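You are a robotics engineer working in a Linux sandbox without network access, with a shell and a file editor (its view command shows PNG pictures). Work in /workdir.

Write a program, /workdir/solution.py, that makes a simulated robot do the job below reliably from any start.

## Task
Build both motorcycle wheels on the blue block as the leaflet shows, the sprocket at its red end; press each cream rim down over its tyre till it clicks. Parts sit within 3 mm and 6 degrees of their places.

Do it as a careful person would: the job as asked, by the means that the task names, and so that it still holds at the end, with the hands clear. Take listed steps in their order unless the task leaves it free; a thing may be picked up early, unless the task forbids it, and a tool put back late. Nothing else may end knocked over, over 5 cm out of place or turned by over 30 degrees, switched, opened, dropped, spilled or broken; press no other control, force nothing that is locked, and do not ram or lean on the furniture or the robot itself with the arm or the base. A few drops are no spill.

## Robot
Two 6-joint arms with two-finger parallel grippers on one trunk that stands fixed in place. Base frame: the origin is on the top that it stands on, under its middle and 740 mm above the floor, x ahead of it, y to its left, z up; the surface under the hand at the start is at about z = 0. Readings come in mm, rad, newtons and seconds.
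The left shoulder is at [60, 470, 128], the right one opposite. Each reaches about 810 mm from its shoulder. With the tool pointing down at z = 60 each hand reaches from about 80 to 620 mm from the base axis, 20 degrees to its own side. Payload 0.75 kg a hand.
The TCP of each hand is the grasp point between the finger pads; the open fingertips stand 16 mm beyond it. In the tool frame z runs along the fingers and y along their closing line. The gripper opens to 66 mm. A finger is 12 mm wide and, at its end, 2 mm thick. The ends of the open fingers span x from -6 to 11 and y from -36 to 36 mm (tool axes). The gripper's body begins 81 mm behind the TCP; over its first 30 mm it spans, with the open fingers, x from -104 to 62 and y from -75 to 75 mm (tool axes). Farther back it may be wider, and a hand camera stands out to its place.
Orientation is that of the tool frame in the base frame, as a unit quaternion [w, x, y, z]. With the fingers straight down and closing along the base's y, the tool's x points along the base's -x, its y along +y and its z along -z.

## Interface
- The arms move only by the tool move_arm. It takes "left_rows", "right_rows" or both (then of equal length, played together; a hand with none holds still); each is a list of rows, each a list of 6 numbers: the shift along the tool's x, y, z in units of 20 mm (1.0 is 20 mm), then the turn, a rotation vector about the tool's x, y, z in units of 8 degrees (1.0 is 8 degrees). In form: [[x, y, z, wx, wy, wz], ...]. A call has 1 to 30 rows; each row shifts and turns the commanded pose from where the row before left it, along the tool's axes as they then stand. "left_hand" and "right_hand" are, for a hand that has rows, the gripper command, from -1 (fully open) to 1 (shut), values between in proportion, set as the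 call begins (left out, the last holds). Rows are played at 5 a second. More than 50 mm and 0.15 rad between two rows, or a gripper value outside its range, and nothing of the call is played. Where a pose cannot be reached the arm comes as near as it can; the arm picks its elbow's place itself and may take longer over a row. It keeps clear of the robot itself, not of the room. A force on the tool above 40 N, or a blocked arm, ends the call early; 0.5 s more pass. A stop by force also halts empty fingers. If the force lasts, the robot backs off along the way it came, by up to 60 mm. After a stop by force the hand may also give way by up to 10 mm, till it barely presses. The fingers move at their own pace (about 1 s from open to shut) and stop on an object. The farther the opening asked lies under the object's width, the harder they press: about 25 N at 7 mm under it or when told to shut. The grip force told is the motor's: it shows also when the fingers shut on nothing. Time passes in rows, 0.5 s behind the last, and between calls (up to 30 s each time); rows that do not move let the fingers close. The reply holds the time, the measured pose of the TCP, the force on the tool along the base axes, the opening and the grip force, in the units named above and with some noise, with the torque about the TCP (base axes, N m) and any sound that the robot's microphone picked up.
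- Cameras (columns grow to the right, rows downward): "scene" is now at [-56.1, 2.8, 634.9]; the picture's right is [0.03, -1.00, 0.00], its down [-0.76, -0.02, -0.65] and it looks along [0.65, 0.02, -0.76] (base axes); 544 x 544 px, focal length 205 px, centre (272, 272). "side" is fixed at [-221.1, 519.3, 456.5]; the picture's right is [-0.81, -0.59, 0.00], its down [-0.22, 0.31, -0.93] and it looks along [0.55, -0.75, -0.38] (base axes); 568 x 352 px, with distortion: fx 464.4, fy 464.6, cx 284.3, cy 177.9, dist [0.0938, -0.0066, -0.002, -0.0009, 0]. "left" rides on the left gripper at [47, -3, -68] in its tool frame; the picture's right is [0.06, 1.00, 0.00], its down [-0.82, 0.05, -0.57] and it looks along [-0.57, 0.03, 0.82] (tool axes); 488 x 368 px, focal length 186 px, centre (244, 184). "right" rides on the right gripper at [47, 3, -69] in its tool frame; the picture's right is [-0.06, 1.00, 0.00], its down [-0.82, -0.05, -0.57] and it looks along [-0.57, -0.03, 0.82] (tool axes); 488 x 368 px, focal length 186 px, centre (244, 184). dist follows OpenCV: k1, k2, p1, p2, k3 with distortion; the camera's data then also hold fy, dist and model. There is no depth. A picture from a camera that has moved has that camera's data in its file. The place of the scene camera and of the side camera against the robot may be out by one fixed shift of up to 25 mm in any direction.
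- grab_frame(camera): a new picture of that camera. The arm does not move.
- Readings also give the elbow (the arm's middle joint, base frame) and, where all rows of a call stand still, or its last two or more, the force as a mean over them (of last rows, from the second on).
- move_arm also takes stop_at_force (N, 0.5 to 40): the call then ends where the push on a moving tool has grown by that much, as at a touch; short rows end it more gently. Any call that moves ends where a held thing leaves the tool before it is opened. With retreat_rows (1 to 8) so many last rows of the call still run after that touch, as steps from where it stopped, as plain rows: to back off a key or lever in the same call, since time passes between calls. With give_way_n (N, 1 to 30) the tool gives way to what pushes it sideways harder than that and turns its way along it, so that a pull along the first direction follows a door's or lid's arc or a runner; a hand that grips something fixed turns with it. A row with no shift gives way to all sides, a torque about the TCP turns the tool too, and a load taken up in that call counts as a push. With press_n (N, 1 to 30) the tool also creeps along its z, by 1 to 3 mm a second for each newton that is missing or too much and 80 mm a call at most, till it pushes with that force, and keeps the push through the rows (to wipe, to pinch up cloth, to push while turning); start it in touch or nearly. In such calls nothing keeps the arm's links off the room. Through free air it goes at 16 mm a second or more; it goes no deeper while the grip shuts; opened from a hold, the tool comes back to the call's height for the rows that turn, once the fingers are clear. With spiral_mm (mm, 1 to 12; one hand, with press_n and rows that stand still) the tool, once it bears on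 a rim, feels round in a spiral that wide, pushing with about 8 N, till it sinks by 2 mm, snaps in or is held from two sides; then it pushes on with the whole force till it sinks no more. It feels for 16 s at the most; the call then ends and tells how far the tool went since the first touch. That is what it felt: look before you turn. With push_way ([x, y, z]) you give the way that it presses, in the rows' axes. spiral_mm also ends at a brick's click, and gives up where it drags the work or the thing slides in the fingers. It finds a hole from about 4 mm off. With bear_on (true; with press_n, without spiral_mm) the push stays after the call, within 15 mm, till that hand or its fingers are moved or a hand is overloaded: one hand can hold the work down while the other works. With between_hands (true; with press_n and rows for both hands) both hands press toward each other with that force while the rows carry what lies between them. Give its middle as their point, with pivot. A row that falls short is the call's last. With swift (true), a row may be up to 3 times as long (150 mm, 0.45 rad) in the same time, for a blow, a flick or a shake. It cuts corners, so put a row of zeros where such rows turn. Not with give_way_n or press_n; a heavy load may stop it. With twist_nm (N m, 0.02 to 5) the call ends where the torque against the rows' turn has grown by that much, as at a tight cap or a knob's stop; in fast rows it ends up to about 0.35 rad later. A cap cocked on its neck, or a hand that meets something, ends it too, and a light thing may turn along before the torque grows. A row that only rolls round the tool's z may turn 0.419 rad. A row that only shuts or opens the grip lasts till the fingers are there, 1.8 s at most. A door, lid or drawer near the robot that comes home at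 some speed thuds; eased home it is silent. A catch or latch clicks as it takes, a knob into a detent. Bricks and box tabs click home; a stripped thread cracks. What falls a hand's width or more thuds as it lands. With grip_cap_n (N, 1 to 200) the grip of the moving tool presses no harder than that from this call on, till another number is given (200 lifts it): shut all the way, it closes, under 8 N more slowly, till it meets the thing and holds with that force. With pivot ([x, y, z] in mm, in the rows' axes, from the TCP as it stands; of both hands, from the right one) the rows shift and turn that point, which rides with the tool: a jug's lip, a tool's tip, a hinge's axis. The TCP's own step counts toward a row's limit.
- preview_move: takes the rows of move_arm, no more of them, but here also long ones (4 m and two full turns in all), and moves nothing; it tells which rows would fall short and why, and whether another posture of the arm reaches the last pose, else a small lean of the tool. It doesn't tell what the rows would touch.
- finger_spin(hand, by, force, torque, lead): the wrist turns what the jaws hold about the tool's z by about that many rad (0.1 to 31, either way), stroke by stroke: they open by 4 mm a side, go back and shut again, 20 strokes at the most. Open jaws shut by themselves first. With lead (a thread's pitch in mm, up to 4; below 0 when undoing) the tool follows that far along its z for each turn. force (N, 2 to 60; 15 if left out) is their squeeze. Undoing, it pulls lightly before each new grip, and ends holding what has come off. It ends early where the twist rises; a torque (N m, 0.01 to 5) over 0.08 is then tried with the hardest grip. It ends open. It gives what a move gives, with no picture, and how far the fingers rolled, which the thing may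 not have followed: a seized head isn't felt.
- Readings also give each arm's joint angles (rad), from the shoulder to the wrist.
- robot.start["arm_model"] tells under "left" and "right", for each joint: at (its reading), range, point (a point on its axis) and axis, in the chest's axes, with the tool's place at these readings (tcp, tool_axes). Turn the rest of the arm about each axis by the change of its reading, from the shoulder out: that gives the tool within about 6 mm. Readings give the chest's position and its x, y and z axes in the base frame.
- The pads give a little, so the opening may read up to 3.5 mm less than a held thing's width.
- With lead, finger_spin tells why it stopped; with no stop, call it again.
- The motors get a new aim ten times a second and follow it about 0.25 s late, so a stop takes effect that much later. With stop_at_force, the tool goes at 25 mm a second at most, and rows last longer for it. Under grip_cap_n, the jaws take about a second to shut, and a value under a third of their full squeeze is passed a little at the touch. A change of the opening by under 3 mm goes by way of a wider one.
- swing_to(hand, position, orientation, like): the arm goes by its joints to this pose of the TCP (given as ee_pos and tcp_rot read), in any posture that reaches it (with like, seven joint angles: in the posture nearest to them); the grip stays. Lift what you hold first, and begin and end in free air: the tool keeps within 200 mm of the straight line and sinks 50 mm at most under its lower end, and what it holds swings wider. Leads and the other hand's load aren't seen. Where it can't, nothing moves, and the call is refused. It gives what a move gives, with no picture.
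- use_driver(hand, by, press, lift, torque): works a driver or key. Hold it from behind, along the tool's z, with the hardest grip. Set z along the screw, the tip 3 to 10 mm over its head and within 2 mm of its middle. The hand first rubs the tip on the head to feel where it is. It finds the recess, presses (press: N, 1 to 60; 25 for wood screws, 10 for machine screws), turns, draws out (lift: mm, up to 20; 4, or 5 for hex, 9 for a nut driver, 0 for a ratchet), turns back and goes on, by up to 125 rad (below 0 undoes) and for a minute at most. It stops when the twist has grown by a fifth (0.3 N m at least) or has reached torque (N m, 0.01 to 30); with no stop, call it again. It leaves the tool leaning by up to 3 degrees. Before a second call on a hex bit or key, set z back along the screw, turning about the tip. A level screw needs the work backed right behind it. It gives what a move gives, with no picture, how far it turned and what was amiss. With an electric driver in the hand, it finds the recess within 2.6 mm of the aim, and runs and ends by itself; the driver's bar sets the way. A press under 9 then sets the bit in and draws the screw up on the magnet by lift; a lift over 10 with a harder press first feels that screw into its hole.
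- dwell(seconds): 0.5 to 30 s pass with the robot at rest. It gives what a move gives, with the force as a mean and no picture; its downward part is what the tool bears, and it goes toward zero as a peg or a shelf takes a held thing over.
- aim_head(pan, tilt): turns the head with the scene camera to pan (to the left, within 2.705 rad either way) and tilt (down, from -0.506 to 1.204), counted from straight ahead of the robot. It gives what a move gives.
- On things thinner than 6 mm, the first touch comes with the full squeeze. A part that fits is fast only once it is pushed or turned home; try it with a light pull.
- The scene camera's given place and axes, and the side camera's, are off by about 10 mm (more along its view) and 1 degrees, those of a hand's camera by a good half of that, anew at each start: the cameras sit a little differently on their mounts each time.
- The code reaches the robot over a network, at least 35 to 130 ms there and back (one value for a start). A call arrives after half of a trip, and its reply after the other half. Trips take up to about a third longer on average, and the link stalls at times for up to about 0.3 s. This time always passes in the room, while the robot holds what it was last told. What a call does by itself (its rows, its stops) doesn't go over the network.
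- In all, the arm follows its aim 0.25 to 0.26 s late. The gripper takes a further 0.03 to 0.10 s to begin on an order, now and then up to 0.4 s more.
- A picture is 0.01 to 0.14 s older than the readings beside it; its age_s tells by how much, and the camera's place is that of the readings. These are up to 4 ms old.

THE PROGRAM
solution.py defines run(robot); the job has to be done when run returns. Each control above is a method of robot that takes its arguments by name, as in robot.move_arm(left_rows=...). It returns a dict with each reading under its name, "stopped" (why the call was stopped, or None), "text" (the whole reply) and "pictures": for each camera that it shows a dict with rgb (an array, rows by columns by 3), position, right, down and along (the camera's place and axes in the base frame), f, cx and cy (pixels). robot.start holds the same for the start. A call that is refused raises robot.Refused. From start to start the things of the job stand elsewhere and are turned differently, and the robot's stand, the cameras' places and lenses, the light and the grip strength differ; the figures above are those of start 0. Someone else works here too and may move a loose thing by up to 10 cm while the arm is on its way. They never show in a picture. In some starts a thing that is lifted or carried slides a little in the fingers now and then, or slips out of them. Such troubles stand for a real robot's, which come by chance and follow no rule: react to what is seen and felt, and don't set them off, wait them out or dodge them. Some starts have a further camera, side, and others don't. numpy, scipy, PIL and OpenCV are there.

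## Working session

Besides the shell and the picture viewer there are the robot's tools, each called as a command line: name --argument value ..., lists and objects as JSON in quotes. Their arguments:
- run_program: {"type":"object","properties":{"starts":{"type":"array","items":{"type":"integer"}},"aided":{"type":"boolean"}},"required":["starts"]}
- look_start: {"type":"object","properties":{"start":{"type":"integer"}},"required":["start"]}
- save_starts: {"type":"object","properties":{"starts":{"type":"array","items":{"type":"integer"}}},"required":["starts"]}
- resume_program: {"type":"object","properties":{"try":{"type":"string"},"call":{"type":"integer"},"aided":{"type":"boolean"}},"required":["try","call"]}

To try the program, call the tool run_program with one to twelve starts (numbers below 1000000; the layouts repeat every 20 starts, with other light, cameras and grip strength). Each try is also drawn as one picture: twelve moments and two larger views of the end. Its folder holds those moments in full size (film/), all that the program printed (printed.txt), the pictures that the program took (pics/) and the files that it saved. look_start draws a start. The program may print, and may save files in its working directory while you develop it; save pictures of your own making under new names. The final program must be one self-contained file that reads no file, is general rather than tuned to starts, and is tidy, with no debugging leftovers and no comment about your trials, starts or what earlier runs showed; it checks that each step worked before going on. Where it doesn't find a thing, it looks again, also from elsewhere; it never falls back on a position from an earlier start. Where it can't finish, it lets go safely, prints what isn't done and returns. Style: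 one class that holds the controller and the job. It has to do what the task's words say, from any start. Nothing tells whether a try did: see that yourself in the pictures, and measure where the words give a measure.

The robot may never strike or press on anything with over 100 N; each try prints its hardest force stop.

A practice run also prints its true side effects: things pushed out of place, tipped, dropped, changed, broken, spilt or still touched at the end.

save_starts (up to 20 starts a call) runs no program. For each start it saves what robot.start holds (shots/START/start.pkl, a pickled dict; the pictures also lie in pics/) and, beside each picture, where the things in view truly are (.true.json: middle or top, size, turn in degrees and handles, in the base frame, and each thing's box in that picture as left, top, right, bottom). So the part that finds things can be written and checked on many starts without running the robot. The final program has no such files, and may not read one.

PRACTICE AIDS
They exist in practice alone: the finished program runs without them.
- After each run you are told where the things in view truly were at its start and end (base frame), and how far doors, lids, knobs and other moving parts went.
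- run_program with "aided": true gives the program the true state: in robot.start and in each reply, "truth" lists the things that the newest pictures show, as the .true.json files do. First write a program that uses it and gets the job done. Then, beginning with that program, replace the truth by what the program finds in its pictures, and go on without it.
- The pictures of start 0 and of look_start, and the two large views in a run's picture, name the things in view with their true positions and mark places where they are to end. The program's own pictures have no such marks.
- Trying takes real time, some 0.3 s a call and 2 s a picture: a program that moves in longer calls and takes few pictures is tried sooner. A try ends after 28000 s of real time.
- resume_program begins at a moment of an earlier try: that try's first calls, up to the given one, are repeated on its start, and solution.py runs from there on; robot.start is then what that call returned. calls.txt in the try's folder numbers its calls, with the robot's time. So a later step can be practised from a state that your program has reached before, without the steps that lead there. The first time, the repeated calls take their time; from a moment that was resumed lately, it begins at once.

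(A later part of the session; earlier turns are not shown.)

```bash
cd /workdir; wc -l src/*.py; cat build.py; cat dev.py; cat solution.py
```

```text
   48 src/p1_head.py
  325 src/p2_geom.py
  156 src/p3_parts.py
   43 src/p3b_room.py
  354 src/p4_ctrl.py
  323 src/p5_job.py
 1249 total
import glob
open('/workdir/wheel.py','w').write(''.join(open(f).read() for f in sorted(glob.glob('/workdir/src/p*.py'))).rstrip()+'\n')
import sys,pickle,time,traceback; sys.path.insert(0,'/workdir')
import numpy as np
from wheel import *
np.set_printoptions(suppress=True,linewidth=200,precision=2)
KIND={'brake drum':'drum','chain sprocket':'sprocket','grey wheel core':'core','treaded tyre':'tyre','cream wheel rim':'rim'}
TRACE=['pick','mount','put_down','thread','lower','settle','check_load','sight_part','let_go','survey','plan_job','bring_over','press','inspect','recover','search','find_block']
class Logged(WheelBuilder):
    def __init__(s,robot):
        s.views=[]; s.plays=[]; s.tag=''; s.lines=[]; s.depth=0; super().__init__(robot)
    def say(s,*a): s.lines.append('%6.1f c%-4d v%-3d '%(s.reading['t'],s.robot._n,len(s.views))+'  '*s.depth+' '.join(str(round(x,2)) if isinstance(x,float) else str(x) for x in a))
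    def place_view(s,arm,picture,angles,loaded=False):
        before=s.tool_pose(arm,angles)
        v=super().place_view(arm,picture,angles,loaded)
        v.n=len(s.views); v.innov=difference(v.tool,before)
        f=sys._getframe(2).f_code.co_name
        s.views.append(dict(tag=f,hand=arm.name,pic=picture,camera=v.camera,tool=v.tool,tracked=v.tracked,width=s.width(arm),mat_colour=v.mat_colour,innov=v.innov,truth=s.reading.get('truth'),board=s.state[:3].copy(),t=s.reading['t'],block=s.block,load=arm.load,held=arm.held,call=s.robot._n))
        if not v.tracked or np.linalg.norm(v.innov[:3])>3: s.say('view',f,'tracked',v.tracked,v.innov[:3])
        return v
    def play(s,arm,path,rest=1,touching=False,**o):
        a0,c0,t0=arm.angles,arm.command,s.reading['t']
        r=super().play(arm,path,rest,touching,**o)
        R=s.reading
        s.plays.append(dict(hand=arm.name,a0=a0,c0=c0,a1=arm.angles,c1=arm.command,sent=path[-1] if len(path) else c0,n=len(path),rest=rest,t0=t0,t1=R['t'],by=sys._getframe(1).f_code.co_name,tip=s.tip(arm),force=R[arm.name+'_ft_force'],w=s.width(arm),o=o,stopped=R['stopped'],tag=s.tag,call=s.robot._n,touching=touching))
        extra={k:v for k,v in R.items() if not k.startswith(('left_','right_','chest','head')) and k not in('t','text','pictures','truth','stopped')}
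        if R['stopped'] or extra: s.say('!!',R['stopped'],extra)
        return r
    def save(s):
        open('trace.txt','w').write('\n'.join(s.lines)+'\n')
        pickle.dump(dict(views=s.views,plays=s.plays,truth=s.robot.start.get('truth')),open('log.pkl','wb'))
def traced(name):
    f=getattr(WheelBuilder,name)
    def g(s,*a,**k):
        n=s.robot._n; big=name in('pick','mount','put_down','survey','press','recover','search')
        if big: s.say(name,a[0].name if a else '',*[x.kind+str(middle(x.pose))+' tilt %.0f'%tilt_of(x.pose) if hasattr(x,'kind') else x for x in a[1:] if isinstance(x,str) or hasattr(x,'kind')]); s.depth+=1
        r=f(s,*a,**k)
        if big: s.depth-=1; s.say('->',r)
        elif name in('settle','lower'):
            pt=a[2] if name=='lower' else a[3] if len(a)>3 else TIP
            s.say(name,'n=%d'%(s.robot._n-n),r,'miss',s.miss(a[0],a[1],pt)[:3],'z',apply(s.tool_pose(a[0]),pt)[2])
        elif name=='check_load': h=a[0].held; s.say(name,r,'held',h[:3,3]-TIP,np.degrees(h[:2,2]),'w',s.width(a[0]),'block',s.block[:2,3]-BLOCK_AT,round(s.block[1,0]*44,2))
        elif name=='sight_part': p=a[1]; s.say(name,r,p.pose[:3,3],'tilt',tilt_of(p.pose),len(p.views))
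        elif name=='plan_job': s.say(name,r and (r.arm.name,r.task,round(r.cost,1)),[(p.kind,middle(p.pose).round().astype(int).tolist()) for p in s.parts])
        elif name in('inspect','find_block'): s.say(name,r)
        return r
    setattr(Logged,name,g)
for n in TRACE:
    if hasattr(WheelBuilder,n): traced(n)
def run(robot):
    b=Logged(robot)
    try: b.build()
    finally: b.save()
import sys; sys.path.insert(0,'/workdir')
from dev import run
```

```bash
cd /workdir; cat src/p1_head.py src/p2_geom.py
```

```text
"""Builds two motorcycle wheels on the pins of the blue block.

Lengths are in mm and poses are 4 x 4 matrices. The job is laid out in the board frame: its
origin is on the table under the middle of the green board, x away from the robot, y to the left.
The printed grid of the board tells where a hand camera truly is; the fingers and the parts are
measured against that camera by fitting their edges.
"""
from functools import cache
from types import SimpleNamespace as Record

import cv2
import numpy as np
from scipy import ndimage
from scipy.spatial.transform import Rotation

UP = np.array([0.0, 0.0, 1.0])

# The board, what is fixed on it, and the block (in its own frame, which has the table's height).
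MAT_Z = 11.0
BOARD_HALF = (130.0, 220.0)
RAILS = ((-37, -170), (-7, -170), (59, -164), (89, -164))
RAIL_HALF, HOLDER_Z, STUD_Z = (3.0, 33.0), 18.0, 24.0
PEGS = ((-90, -108, 6), (-90, 116, 6), (-12, 166, 9), (70, 160, 9), (-72, -30, 9), (-72, 38, 9))
BLOCK_AT, BLOCK_HALF, BLOCK_FOOT, BLOCK_Z = (30.0, 0.0), (35.3, 87.4), 13.0, 29.2
STRIPE_Y = (-85.0, -78.9)
PINS = {"front": 44.0, "rear": -44.0}
PIN_Z = 57.0

# The robot. Joint values are listed from the waist to the wrist.
HANDS = {"left": 1, "right": -1}
JOINTS = [0, 1, 3, 4, 5, 6]
PLAY = np.array([2.8, 20.0, 6.5, 2.3, 3.2, 2.5]) * 1e-3     # half of the friction's dead band
SCATTER = np.array([0.8, 1.2, 2.0, 2.2, 2.7, 2.5]) * 1e-3   # of the place where a joint comes to rest
STIFFNESS = np.array([100, 110, 230, 30, 40, 10]) * 1e3     # N mm / rad
OPEN = 66.0
TIP = np.array([2.8, 0.0, 16.6])                            # between the fingertips, tool frame
TRAVEL_Z = 85.0                                             # of the fingertips


# For each part: the width that is gripped, the opening before that, and the fingertips' height on it.
GRIPS = {"drum": (23.4, 35, 2.8), "sprocket": (19.8, 31, 3.8), "core": (42, 53, 4.0),
         "tyre": (62, OPEN, 2.8), "rim": (12.5, 23, 6.5)}
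# The leaflet's steps: the part, the pin, and the height of the part's underside when it is home.
STEPS = ((("drum", "front", BLOCK_Z),), (("sprocket", "rear", BLOCK_Z),),
         (("core", "front", 38.2), ("core", "rear", 38.2)),
         (("tyre", "front", 40.2), ("tyre", "rear", 40.2)),
         (("rim", "front", 48.2), ("rim", "rear", 48.2)))
SURVEY = ((-20, 160), (80, 160), (-125, 160))

# ---------------------------------------------------------------------------------- geometry

def rot(vector):
    return cv2.Rodrigues(np.array(vector, float))[0]


def rotvec(matrix):
    return Rotation.from_matrix(matrix).as_rotvec()


def make_pose(position=(0, 0, 0), rotation=np.eye(3)):
    pose = np.eye(4)
    pose[:3, :3], pose[:3, 3] = rotation, position
    return pose


def inverse(pose):
    return make_pose(-pose[:3, 3] @ pose[:3, :3], pose[:3, :3].T)


def apply(pose, points):
    return np.asarray(points, float) @ pose[:3, :3].T + pose[:3, 3]


def shifted(pose, shift):
    return make_pose(pose[:3, 3] + shift, pose[:3, :3])


def difference(pose, other):
    """The shift and the turn that lead from other to pose."""
    return np.r_[pose[:3, 3] - other[:3, 3], rotvec(pose[:3, :3] @ other[:3, :3].T)]


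def unit(vectors):
    return vectors / (np.linalg.norm(vectors, axis=-1, keepdims=True) + 1e-12)


def turn_onto(start, end):
    """The shortest rotation that takes one unit vector to another."""
    axis = np.cross(start, end)
    return rot(unit(axis) * np.arctan2(np.linalg.norm(axis), start @ end))


def tilt_of(pose):
    """Degrees between the pose's z axis and the vertical."""
    return np.degrees(np.arccos(min(1.0, abs(pose[2, 2]))))


def pointing_down(yaw):
    """A tool rotation with the fingers down and the camera looking toward that heading."""
    return rot([0, 0, yaw]) @ np.diag([-1.0, 1.0, -1.0])


def tool_at(tip, rotation):
    return make_pose(np.asarray(tip, float) - rotation @ TIP, rotation)


def carrying(rotation, held, place):
    """The tool's pose, turned about as given, that has the held part level and at the place."""
    rotation = turn_onto(rotation @ held[:3, 2], UP) @ rotation
    return make_pose(place - rotation @ held[:3, 3], rotation)


def forward(chain, angles):
    """The tool's pose and its Jacobian (shift, then turn) at these joint angles."""
    link, axes, points = np.eye(4), [], []
    for axis, point, angle in zip(chain.axes, chain.points, angles - chain.zero):
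        axes.append(link[:3, :3] @ axis)
        points.append(apply(link, point))
        turn = rot(axis * angle)
        link = link @ make_pose(point - turn @ point, turn)
    tool = link @ chain.tool
    return tool, np.vstack([np.cross(axes, tool[:3, 3] - np.array(points)).T, np.transpose(axes)])


def backward(chain, pose, angles):
    """The joint angles nearest to the given ones that reach the pose, or None."""
    scale = np.array([1, 1, 1, 200, 200, 200])
    for _ in range(25):
        tool, jacobian = forward(chain, angles)
        error, jacobian = difference(pose, tool) * scale, jacobian * scale[:, None]
        if np.abs(error).max() < 0.005:
            return angles
        step = np.linalg.solve(jacobian.T @ jacobian + np.eye(6), jacobian.T @ error)
        angles = angles + step * min(1.0, 0.5 / np.abs(step).max())
    return None


# ---------------------------------------------------------------------------------- pictures

def make_view(picture, camera, mat_colour=None):
    """A picture with its camera's pose and its colours measured against those of the mat."""
    rgb = picture["rgb"].astype(np.float32)
    logs = np.log(cv2.GaussianBlur(rgb, (0, 0), 0.7) + 6)
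    tones = np.dstack([logs[..., 1] - logs[..., 0], logs[..., 2] - logs[..., 1], logs[..., 1]])
    green = (tones[..., 0] - tones[..., 1] > 0.45) & (tones[..., 0] > 0.2) & (logs[..., 1] > 3.6)
    if green.sum() > 4000 or (mat_colour is None and green.sum() > 200):
        mat_colour = np.median(tones[green], axis=0)
    if mat_colour is None:
        mat_colour = np.array([0.55, -0.25, 4.6], np.float32)
    cyan, blue, light = np.moveaxis(tones - mat_colour, 2, 0)
    masks = {"mat": (np.abs(cyan) < 0.27) & (np.abs(blue) < 0.17) & (light > -1.3),
             "blue": (blue > 0.28) & (cyan > -0.5) & (light > -1.3),
             "red": (cyan < -1.0) & (blue > 0.1),
             "wood": (cyan < -0.4) & (cyan > -1.0) & (blue < 0.05) & (light > -0.5)}
    masks["block"] = masks["blue"] | masks["red"]
    masks["part"] = (np.clip((blue - 0.04 * light + 0.03) / 0.09, 0, 1) * np.clip((-0.17 - cyan) / 0.14, 0, 1)
                     * (cyan > -0.7) * np.clip((0.38 - blue) / 0.08, 0, 1))
    masks["ground"], masks["any"] = 1 - masks["part"], np.ones_like(light)
    return Record(rgb=rgb, grey=np.log(rgb @ np.float32([0.5, 1, 0.5]) + 12), camera=camera,
                  focal=picture["f"], centre=np.array([picture["cx"], picture["cy"]]),
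                  cyan=cyan, blue=blue, light=light, mat_colour=mat_colour,
                  masks={name: mask.astype(np.float32) for name, mask in masks.items()},
                  free=np.ones(rgb.shape[:2], np.float32))


def given_camera(picture):
    axes = np.transpose([picture["right"], picture["down"], picture["along"]])
    return make_pose(picture["position"], Rotation.from_matrix(axes).as_matrix())


def project(view, points):
    local = (points - view.camera[:3, 3]) @ view.camera[:3, :3]
    return local[..., :2] / np.maximum(local[..., 2:], 1.0) * view.focal + view.centre


def pixel_rates(view, points):
    """How the picture of each point moves with it: pixels per mm, n x 2 x 3."""
    axes = view.camera[:3, :3]
    local = (points - view.camera[:3, 3]) @ axes
    depth = np.maximum(local[:, 2:], 1.0)
    rows = [axes[:, i] - local[:, i:i + 1] / depth * axes[:, 2] for i in (0, 1)]
    return np.stack(rows, 1) * (view.focal / depth)[:, :, None]


def sample(image, pixels):
    """The image between its pixels; zero outside of it."""
    shape = pixels.shape[:-1]
    flat = np.zeros((int(np.prod(shape)) // 1024 * 1024 + 1024, 2), np.float32)
    flat[:np.prod(shape)] = pixels.reshape(-1, 2) - 0.5
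    values = cv2.remap(image, flat.reshape(-1, 1024, 2), None, cv2.INTER_LINEAR)
    return values.reshape(len(flat), -1)[:np.prod(shape)].reshape(shape + image.shape[2:])


def plane_points(xs, ys, z):
    return np.stack(np.broadcast_arrays(xs[:, None], ys[None, :], float(z)), -1)


def picture_edges(view, pose, points, tangents, outward):
    """Model edges in the picture: pixels, outward normals and pixels per mm across them."""
    world = apply(pose, points)
    rates, pixels = pixel_rates(view, world), project(view, world)
    along = unit(np.einsum("nij,nj->ni", rates, np.broadcast_to(tangents, points.shape) @ pose[:3, :3].T))
    normals = np.c_[along[:, 1], -along[:, 0]]
    across = np.einsum("ni,nij,nj->n", normals, rates, np.broadcast_to(outward, points.shape) @ pose[:3, :3].T)
    height, width = view.grey.shape
    seen = ((pixels > 3) & (pixels < [width - 3, height - 3])).all(1) & (sample(view.free, pixels) > 0.9)
    seen &= (world - view.camera[:3, 3]) @ view.camera[:3, 2] > 20
    return Record(points=points[seen], pixels=pixels[seen], scale=np.abs(across[seen]), seen=seen,
                  normals=(normals * np.where(across < 0, -1, 1)[:, None])[seen])


def across_edges(edges, offsets):
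    return edges.pixels[:, None] + offsets[None, :, None] * edges.normals[:, None]


def peaks(score, allowed):
    """For each row: the place (between columns) and height of its best allowed peak."""
    left, middle, right = score[:, :-2], score[:, 1:-1], score[:, 2:]
    worth = np.where((middle >= left) & (middle >= right), middle * allowed[..., 1:-1], 0)
    rows, best = np.arange(len(score)), worth.argmax(1)
    left, middle, right = left[rows, best], middle[rows, best], right[rows, best]
    fraction = 0.5 * (left - right) / np.minimum(left - 2 * middle + right, -1e-9)
    return best + 1 + np.clip(fraction, -0.5, 0.5), worth[rows, best]


def matches(edges, offsets, good, noise):
    """Rows of: model point, normal, the pixel where the edge was found, its noise in pixels."""
    found = edges.pixels + offsets[:, None] * edges.normals
    return np.c_[edges.points, edges.normals, found, np.broadcast_to(noise, offsets.shape)][good]


def find_steps(view, edges, inside, outside, reach, noise):
    """Looks across the edges for a sharp change from one kind of pixel to another."""
    offsets = np.arange(-reach - 3, reach + 3.1, 0.5)
    pixels = across_edges(edges, offsets)
    slope = ndimage.gaussian_filter1d(sample(view.rgb, pixels), 1.5, axis=1, order=1)
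    slope = np.linalg.norm(slope, axis=2)[:, 5:-5]
    inner, outer = sample(inside, pixels), sample(outside, pixels) * sample(view.free, pixels)
    fits = (inner[:, :-10] + inner[:, 2:-8]) * (outer[:, 10:] + outer[:, 8:-2]) / 4
    offsets = offsets[5:-5]
    prefer = fits * (1 - 0.4 * np.abs(offsets) / (reach + 1)) * (fits > 0.3) * (slope > 1.2)
    place, worth = peaks(slope, prefer / np.sqrt(slope + 1e-6))
    return matches(edges, offsets[0] + place * 0.5, worth > 0, noise)


def fit_pose(views, expected, pivot, spread, stages, start=None):
    """Fits a thing's pose to its edges in the views.

    Each stage is (finder, reach in pixels). spread is how far the pose may be from the expected
    one, as a shift of the pivot and a turn about it: a covariance or six standard deviations.
    """
    prior = np.linalg.inv(spread if np.ndim(spread) == 2 else np.diag(np.square(spread)))
    lever = make_pose(apply(inverse(expected), pivot))
    pose = expected if start is None else start
    for finder, reach in stages:
        found = [finder(view, pose, reach) for view in views]
        noise = np.vstack(found)[:, 7]
        for _ in range(3):
            about, errors, rows = pose @ lever, [], []
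            for view, edges in zip(views, found):
                world, normals = apply(pose, edges[:, :3]), edges[:, 3:5]
                pull = np.einsum("ni,nij->nj", normals, pixel_rates(view, world))
                errors.append(((edges[:, 5:7] - project(view, world)) * normals).sum(1))
                rows.append(np.c_[pull, np.cross(world - about[:3, 3], pull)])
            errors, rows = np.concatenate(errors), np.vstack(rows)
            weights = 1 / (1 + (errors / np.maximum(0.5 * reach, noise)) ** 2) ** 2 / noise ** 2
            information = rows.T @ (rows * weights[:, None])
            step = np.linalg.solve(information + prior, rows.T @ (weights * errors)
                                   + prior @ difference(expected @ lever, about))
            pose = make_pose(about[:3, 3] + step[:3], rot(step[3:]) @ about[:3, :3]) @ inverse(lever)
    return Record(pose=pose, information=information, errors=errors, noise=noise)


# ---------------------------------------------------------------------------------- the board

def box_sides(half, z, step):
    """Points, tangent and outward direction for the four sides of a level rectangle."""
    for axis in (0, 1):
        for sign in (1, -1):
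            outward, tangent = np.eye(3)[axis] * sign, np.eye(3)[1 - axis]
            along = np.arange(4 - half[1 - axis], half[1 - axis] - 3, step)
            yield outward * half[axis] + UP * z + along[:, None] * tangent, tangent, outward


def find_block_edges(view, pose, reach):
    """The block's outline against the mat, and both edges of its red stripe."""
    masks, found, noise = view.masks, [], max(1.0, reach / 2)
    eye = apply(inverse(pose), view.camera[:3, 3])
    for points, tangent, outward in box_sides(BLOCK_HALF, BLOCK_Z, 3):
        slant = (eye - points[0]) @ outward / eye[2]
        if 0 < slant < 0.2 or (slant < -0.5 and outward[1] < 0):
            continue
        if slant > 0:
            points[:, 2] = BLOCK_FOOT
        edges = picture_edges(view, pose, points, tangent, outward)
        found.append(find_steps(view, edges, masks["block"], masks["mat"], reach, noise))
    points = plane_points(np.arange(-30, 31, 2.0), np.array(STRIPE_Y[1:]), BLOCK_Z)[:, 0]
    edges = picture_edges(view, pose, points, [1, 0, 0], [0, 1, 0])
    found.append(find_steps(view, edges, masks["red"], masks["blue"], reach, noise))
    return np.vstack(found)


def find_mat_edges(view, pose, reach):
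    return np.vstack([find_steps(view, picture_edges(view, pose, *side), view.masks["mat"],
                                 view.masks["wood"], reach, max(3.0, reach / 2))
                      for side in box_sides(BOARD_HALF, MAT_Z, 6)])


def find_grid_lines(view, pose, reach):
    """The pale lines that cross the mat every 10 mm."""
    found, offsets = [], np.arange(-12, 13) * 0.5
    for axis in (0, 1):
        ticks = [np.arange(-half + margin, half - margin + 1, 10.0)
                 for half, margin in zip(BOARD_HALF, (10, 15) if axis == 0 else (15, 10))]
        points, tangent = plane_points(*ticks, MAT_Z).reshape(-1, 3), np.eye(3)[1 - axis]
        edges = picture_edges(view, pose, points, tangent, np.eye(3)[axis])
        stretch = edges.points[:, None] + np.linspace(-3, 3, 5)[:, None] * tangent
        pixels = project(view, apply(pose, stretch))[:, :, None] + offsets[:, None] * edges.normals[:, None, None]
        on_mat = sample(view.masks["mat"], pixels).mean((1, 2)) > 0.95
        grey = ndimage.gaussian_filter1d(sample(view.grey, pixels).mean(1), 1.2, axis=1)
        ridge = grey[:, 4:-4] - 0.5 * (grey[:, :-8] + grey[:, 8:])
        place, height = peaks(ridge, np.abs(offsets[4:-4]) <= np.minimum(reach, 4.5 * edges.scale)[:, None])
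        found.append(matches(edges, offsets[4] + place * 0.5, on_mat & (height > 0.008) & (edges.scale > 0.65), 0.6))
    return np.vstack(found)


def locate_board(view):
    """x, y and heading of the board from the mat's colour in a wide view, or None."""
    step = 4.0
    xs, ys = np.arange(-100, 800, step), np.arange(-700, 700, step)
    mat = sample(view.masks["mat"], project(view, plane_points(xs, ys, MAT_Z)))
    around = plane_points(np.arange(-70, 71) * step, np.arange(-70, 71) * step, 0)
    best = (0.45, None)
    for heading in np.radians(np.arange(-30, 31, 2)):
        beyond = (np.abs(around @ rot([0, 0, heading]))[..., :2] - BOARD_HALF).max(-1)
        shape = ((beyond < 0) * 2.0 - (beyond < 30)) / (beyond < 0).sum()
        score = cv2.filter2D(mat, -1, shape, borderType=cv2.BORDER_CONSTANT)
        i, j = np.unravel_index(score.argmax(), score.shape)
        if score[i, j] > best[0]:
            best = (score[i, j], np.array([xs[i], ys[j], heading]))
    return best[1]


# ---------------------------------------------------------------------------------- the fingers

def finger_corners(opening, side, back):
    """The four corners of a finger's section that far behind its tip, in the tool frame."""
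    near = np.array([7.49, 0.0, 16.8]) + back * np.array([0.196, 0.0, -1.0])
    far = np.array([-1.84, -0.16, 16.5]) + back * np.array([-0.372, 0.105, -1.0])
    thick = np.array([0.0, 2.5 + 0.45 * back, 0.0])
    return (np.array([near + thick, near, far, far + thick]) + [0, opening / 2, 0]) * [1, side, 1]


def find_finger_edges(view, pose, reach):
    found, dark = [], (view.rgb[..., 1] < 52).astype(np.float32)
    for side in (1, -1):
        tip, root = finger_corners(OPEN, side, 0), finger_corners(OPEN, side, 25)
        for start, end, outward, count in ((tip[0], root[0], [1, 0, 0], 14), (tip[1], tip[2], [0, -side, 0], 5),
                                           (tip[2], root[2], [-1, -side, 0], 14)):
            points = start + np.linspace(0.2, 0.8 if count == 5 else 1, count)[:, None] * (end - start)
            edges = picture_edges(view, pose, points, end - start, outward)
            found.append(find_steps(view, edges, dark, 1 - dark, reach, max(0.5, reach / 4)))
    return np.vstack(found)


def mask_fingers(view, tool, opening):
    """Marks what the fingers hide as not free."""
    for side in (1, -1):
        corners = np.vstack([finger_corners(opening, side, back) for back in (0, 75)])
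        hull = cv2.convexHull(np.round(project(view, apply(tool, corners)) - 0.5).astype(np.int32))
        cv2.fillConvexPoly(view.free, hull, 0)
    view.free = cv2.erode(view.free, np.ones((3, 3), np.uint8))
```

```bash
cd /workdir; cat src/p3_parts.py src/p3b_room.py
```

```text
# ---------------------------------------------------------------------------------- the parts

# A part's frame lies in the middle of its underside. Its edges are loops: a convex section as a
# list of (radius, height), and whether the body lies within (1) or around (-1) the loop.
# "outline" parts it from the background; "steps" show only on the side that faces the camera.
# "face" is a circle on its top, with the range of its lightness and blueness against the mat.
SHAPES = {
    "drum": Record(radius=11.8, hole=0, height=9.0, face=(7.5, 9), light=(-0.3, 2), blue=(0.05, 0.3),
                   outline=[([(11.6, 0.3), (11.9, 8.4)], 1)], details=[([(3.5, 9)], -1)], steps=[]),
    "sprocket": Record(radius=15.0, hole=0, height=8.7, face=(6.5, 8.7), light=(-1.1, 0.25), blue=(0.05, 0.25),
                       outline=[([(14.3, 0.4), (14.4, 1.7), (9.8, 8.8)], 1)], details=[([(2.9, 8.7)], -1)],
                       steps=[([(9.85, 8.5)], 1), ([(10.05, 2.05)], 1)]),
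    "core": Record(radius=23.6, hole=16, height=10.6, face=(19.3, 10.5), light=(-0.6, 0.8), blue=(0.125, 0.3),
                   outline=[([(23.6, 1.4), (20.6, 10.3)], 1), ([(17.7, 10.6)], -1)],
                   details=[([(6.25, 10.6)], 1), ([(2.65, 10.7)], -1)], steps=[([(21, 9.25)], 1)]),
    "tyre": Record(radius=31.0, hole=21, height=12.4, face=(25.5, 12.4), light=(-3, -0.1), blue=(0.05, 0.35),
                   outline=[([(28.05, 0.45), (30.35, 3.2), (31, 6.5), (30.1, 9.7), (28, 11.7)], 1),
                            ([(21.5, 0.2), (21.5, 12.4)], -1)], details=[], steps=[]),
    "rim": Record(radius=23.8, hole=16, height=13.4, face=(20.7, 5.1), light=(-0.2, 2), blue=(0, 0.135),
                  outline=[([(23.8, 5.15)], 1), ([(17.65, 5.1)], -1)],
                  details=[([(6.25, 13.4)], 1), ([(2.65, 13.45)], -1)], steps=[])}
LOOSE = [8, 8, 8, 0.3, 0.3, 0.3]


def circle(count):
    angles = np.arange(count) * 2 * np.pi / count
    return np.c_[np.cos(angles), np.sin(angles), np.zeros(count)]


def round_edges(view, pose, section, side, facing_only=False):
    """The outer (side 1) or inner (-1) outline of a body turned from a convex section."""
    section = np.array(section, float)
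    radial = circle(int(10 + 2.5 * section[0, 0]))
    sight = apply(inverse(pose), view.camera[:3, 3]) - radial * section[0, 0] - UP * section[0, 1]
    facing = side * np.c_[sight[:, 2], -(sight * radial).sum(1)]
    if facing_only:
        shows = -facing[:, 1] > 0.2 * facing[:, 0]
        radial, facing = radial[shows], facing[shows]
    chosen = section[(facing @ section.T).argmax(1)]
    return picture_edges(view, pose, radial * chosen[:, :1] + UP * chosen[:, 1:], np.cross(UP, radial), side * radial)


def part_edges(view, pose, kind, reach=0):
    """The loops that are worth looking for when they may be that many pixels off."""
    shape = SHAPES[kind]
    loops = shape.outline + shape.details + [(*loop, True) for loop in shape.steps]
    if reach >= 3:
        loops = shape.outline[:1] if reach > 4 and shape.details else shape.outline
    return [round_edges(view, pose, *loop) for loop in loops]


def edge_finder(kind):
    """From afar only changes of colour count as a part's edges; from near, any sharp change does."""
    def finder(view, pose, reach):
        outside = view.masks["any" if reach < 3 else "ground"]
        return np.vstack([find_steps(view, edges, view.masks["part"], outside, reach, max(0.6, reach / 4))
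                          for edges in part_edges(view, pose, kind, reach)])
    return finder


def agreement(view, pose, kind):
    """The share of a part's visible edges that are found in place, and the share that is visible."""
    seen = np.concatenate([edges.seen for edges in part_edges(view, pose, kind)])
    return len(edge_finder(kind)(view, pose, 0.9)) / max(seen.sum(), 1), seen.mean()


def score_of(views, pose, kind):
    shares = np.array([agreement(view, pose, kind) for view in views])
    return shares[:, 0] @ shares[:, 1] / max(shares[:, 1].sum(), 0.6)


def middle(pose):
    return apply(pose, UP * 6)


def nearness(view, pose):
    return np.linalg.norm(view.camera[:3, 3] - pose[:3, 3])


def fit_part(views, kind, expected, spread, reaches=(8, 5, 3, 2.5, 1.5, 1.5), start=None):
    finder = edge_finder(kind)
    return fit_pose(views, expected, middle(expected), spread, [(finder, reach) for reach in reaches], start).pose


def ground_at(place):
    return MAT_Z if (np.abs(place[:2]) < BOARD_HALF).all() else 0.0


def looks_like(view, pose, kind):
    """Whether the view has the part's colour on its face and another colour around it."""
    shape, small = SHAPES[kind], not SHAPES[kind].hole
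    pixels = project(view, apply(pose, circle(24) * shape.face[0] + UP * shape.face[1]))
    pixels = pixels[sample(view.free, pixels) > 0.9]
    edges = round_edges(view, pose, *shape.outline[0])
    if len(pixels) < 10 or edges.seen.mean() < (0.8 if small else 0.5):
        return False
    around = sample(view.masks["ground"], edges.pixels + edges.normals * (2 + 2 * edges.scale[:, None]))
    light, blue = np.median(sample(view.light, pixels)), np.median(sample(view.blue, pixels))
    return (shape.light[0] < light < shape.light[1] and shape.blue[0] < blue - 0.06 * light < shape.blue[1]
            and sample(view.masks["part"], pixels).mean() > (0.9 if small else 0.65)
            and around.mean() > (0.75 if small else 0.5)
            and unit(view.camera[:3, 3] - pose[:3, 3]) @ pose[:3, 2] > (0.6 if small else 0.45))


def best_fit(views, kind, place):
    """Fits a part that is seen toward that place, from several tilts. Gives its pose and its score."""
    sight = place - views[0].camera[:3, 3]
    best, ground = (None, -1.0), ground_at(place)
    for lean in [np.zeros(3), *circle(6) * 0.33]:
        centre = place + sight * (ground + (11 if lean.any() else 6) - place[2]) / sight[2]
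        start = make_pose(centre, rot(lean)) @ make_pose(-UP * 6)
        pose = fit_part(views, kind, make_pose(centre - UP * 6), LOOSE, start=start)
        score = score_of(views, pose, kind)
        if score > best[1] + 0.01 and tilt_of(pose) < 42 and -4 < middle(pose)[2] < 65:
            best = (pose, score)
        if best[1] > 0.95:
            break
    return best


def find_parts(view, kinds=tuple(SHAPES), near=None):
    """The parts that a view shows, each with its kind, pose and score."""
    step, found = 2.0, []
    grid = plane_points(np.arange(-330, 200, step), np.arange(-420, 420, step), 17)
    pixels, sight = project(view, grid), view.camera[:3, 3] - grid
    seen = sample(view.free, pixels) * (unit(sight)[..., 2] > 0.55) * (sight @ view.camera[:3, 2] < -20)
    coloured = sample(view.masks["part"], pixels) * seen
    radii = np.linalg.norm(plane_points(np.arange(-22, 23) * step, np.arange(-22, 23) * step, 0), axis=2)

    def share(zone):
        total, visible = (cv2.filter2D(image, -1, zone / zone.sum()) for image in (coloured, seen))
        return total / np.maximum(visible, 0.5)

    for kind in kinds:
        shape = SHAPES[kind]
        score = share((radii > shape.hole) & (radii < shape.radius + 1)) - share(np.abs(radii - shape.radius - 8) < 4)
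        if shape.hole:
            score -= 0.4 * share((radii < shape.hole - 3) & (radii > 7))
        score = cv2.GaussianBlur(score, (0, 0), 1)
        for place in grid[(score == ndimage.maximum_filter(score, 11)) & (score > (0.22 if shape.hole else 0.55))]:
            if near is None or np.linalg.norm((place - near)[:2]) < 25:
                pose, worth = best_fit([view], kind, place)
                if worth > 0.62 and looks_like(view, pose, kind):
                    found.append(Record(name=object(), kind=kind, pose=pose, score=worth, views=[view]))
    return distinct(found)


def distinct(parts):
    """Of parts that claim the same place, the best one."""
    kept = []
    for part in sorted(parts, key=lambda part: -part.score - 0.01 * SHAPES[part.kind].radius):
        if all(np.linalg.norm((middle(part.pose) - middle(other.pose))[:2]) > 26 for other in kept):
            kept.append(part)
    return kept


# ---------------------------------------------------------------------------------- free room

def solid(pose, top, half=(0, 0), radius=0.0):
    """All that lies under a level rectangle, which is widened by the radius."""
    return Record(into=inverse(pose), top=top, half=half, radius=radius)


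def part_solid(part):
    return solid(part.pose, SHAPES[part.kind].height, radius=SHAPES[part.kind].radius)


def gaps(points, solids):
    """Each point's distance from the nearest solid."""
    nearest = np.inf
    for thing in solids:
        local = apply(thing.into, points)
        aside = np.linalg.norm(np.maximum(np.abs(local[..., :2]) - thing.half, 0), axis=-1) - thing.radius
        nearest = np.minimum(nearest, np.maximum(aside, local[..., 2] - thing.top))
    return nearest


@cache
def gripper_points(opening):
    """Points on the fingers, the camera and the gripper's body, and the room that each one needs."""
    points = []
    for back in (0, 3, 6, 10, 15, 21, 28, 36, 45, 55, 66, 80):
        for side in (1, -1):
            corners = finger_corners(opening, side, back)
            for share in np.linspace(0, 1, 2 + back // 20, endpoint=False):
                points.append(corners + share * (np.roll(corners, 1, axis=0) - corners))
    points.append(plane_points(np.linspace(25, 75, 5), np.linspace(-25, 25, 5), -52).reshape(-1, 3))
    body = plane_points(np.linspace(-104, 62, 12), np.linspace(-75, 75, 11), -81)
    points += [body.reshape(-1, 3), np.vstack([body[0], body[-1], body[:, 0], body[:, -1]]) - UP * 40]
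    points = np.vstack(points)
    return points, 1.0 + 0.08 * (TIP[2] - points[:, 2])


def room(tool, opening, solids):
    """How much more room than it needs the gripper has at that pose."""
    points, needed = gripper_points(opening)
    return (gaps(apply(tool, points), solids) - needed).min()
```

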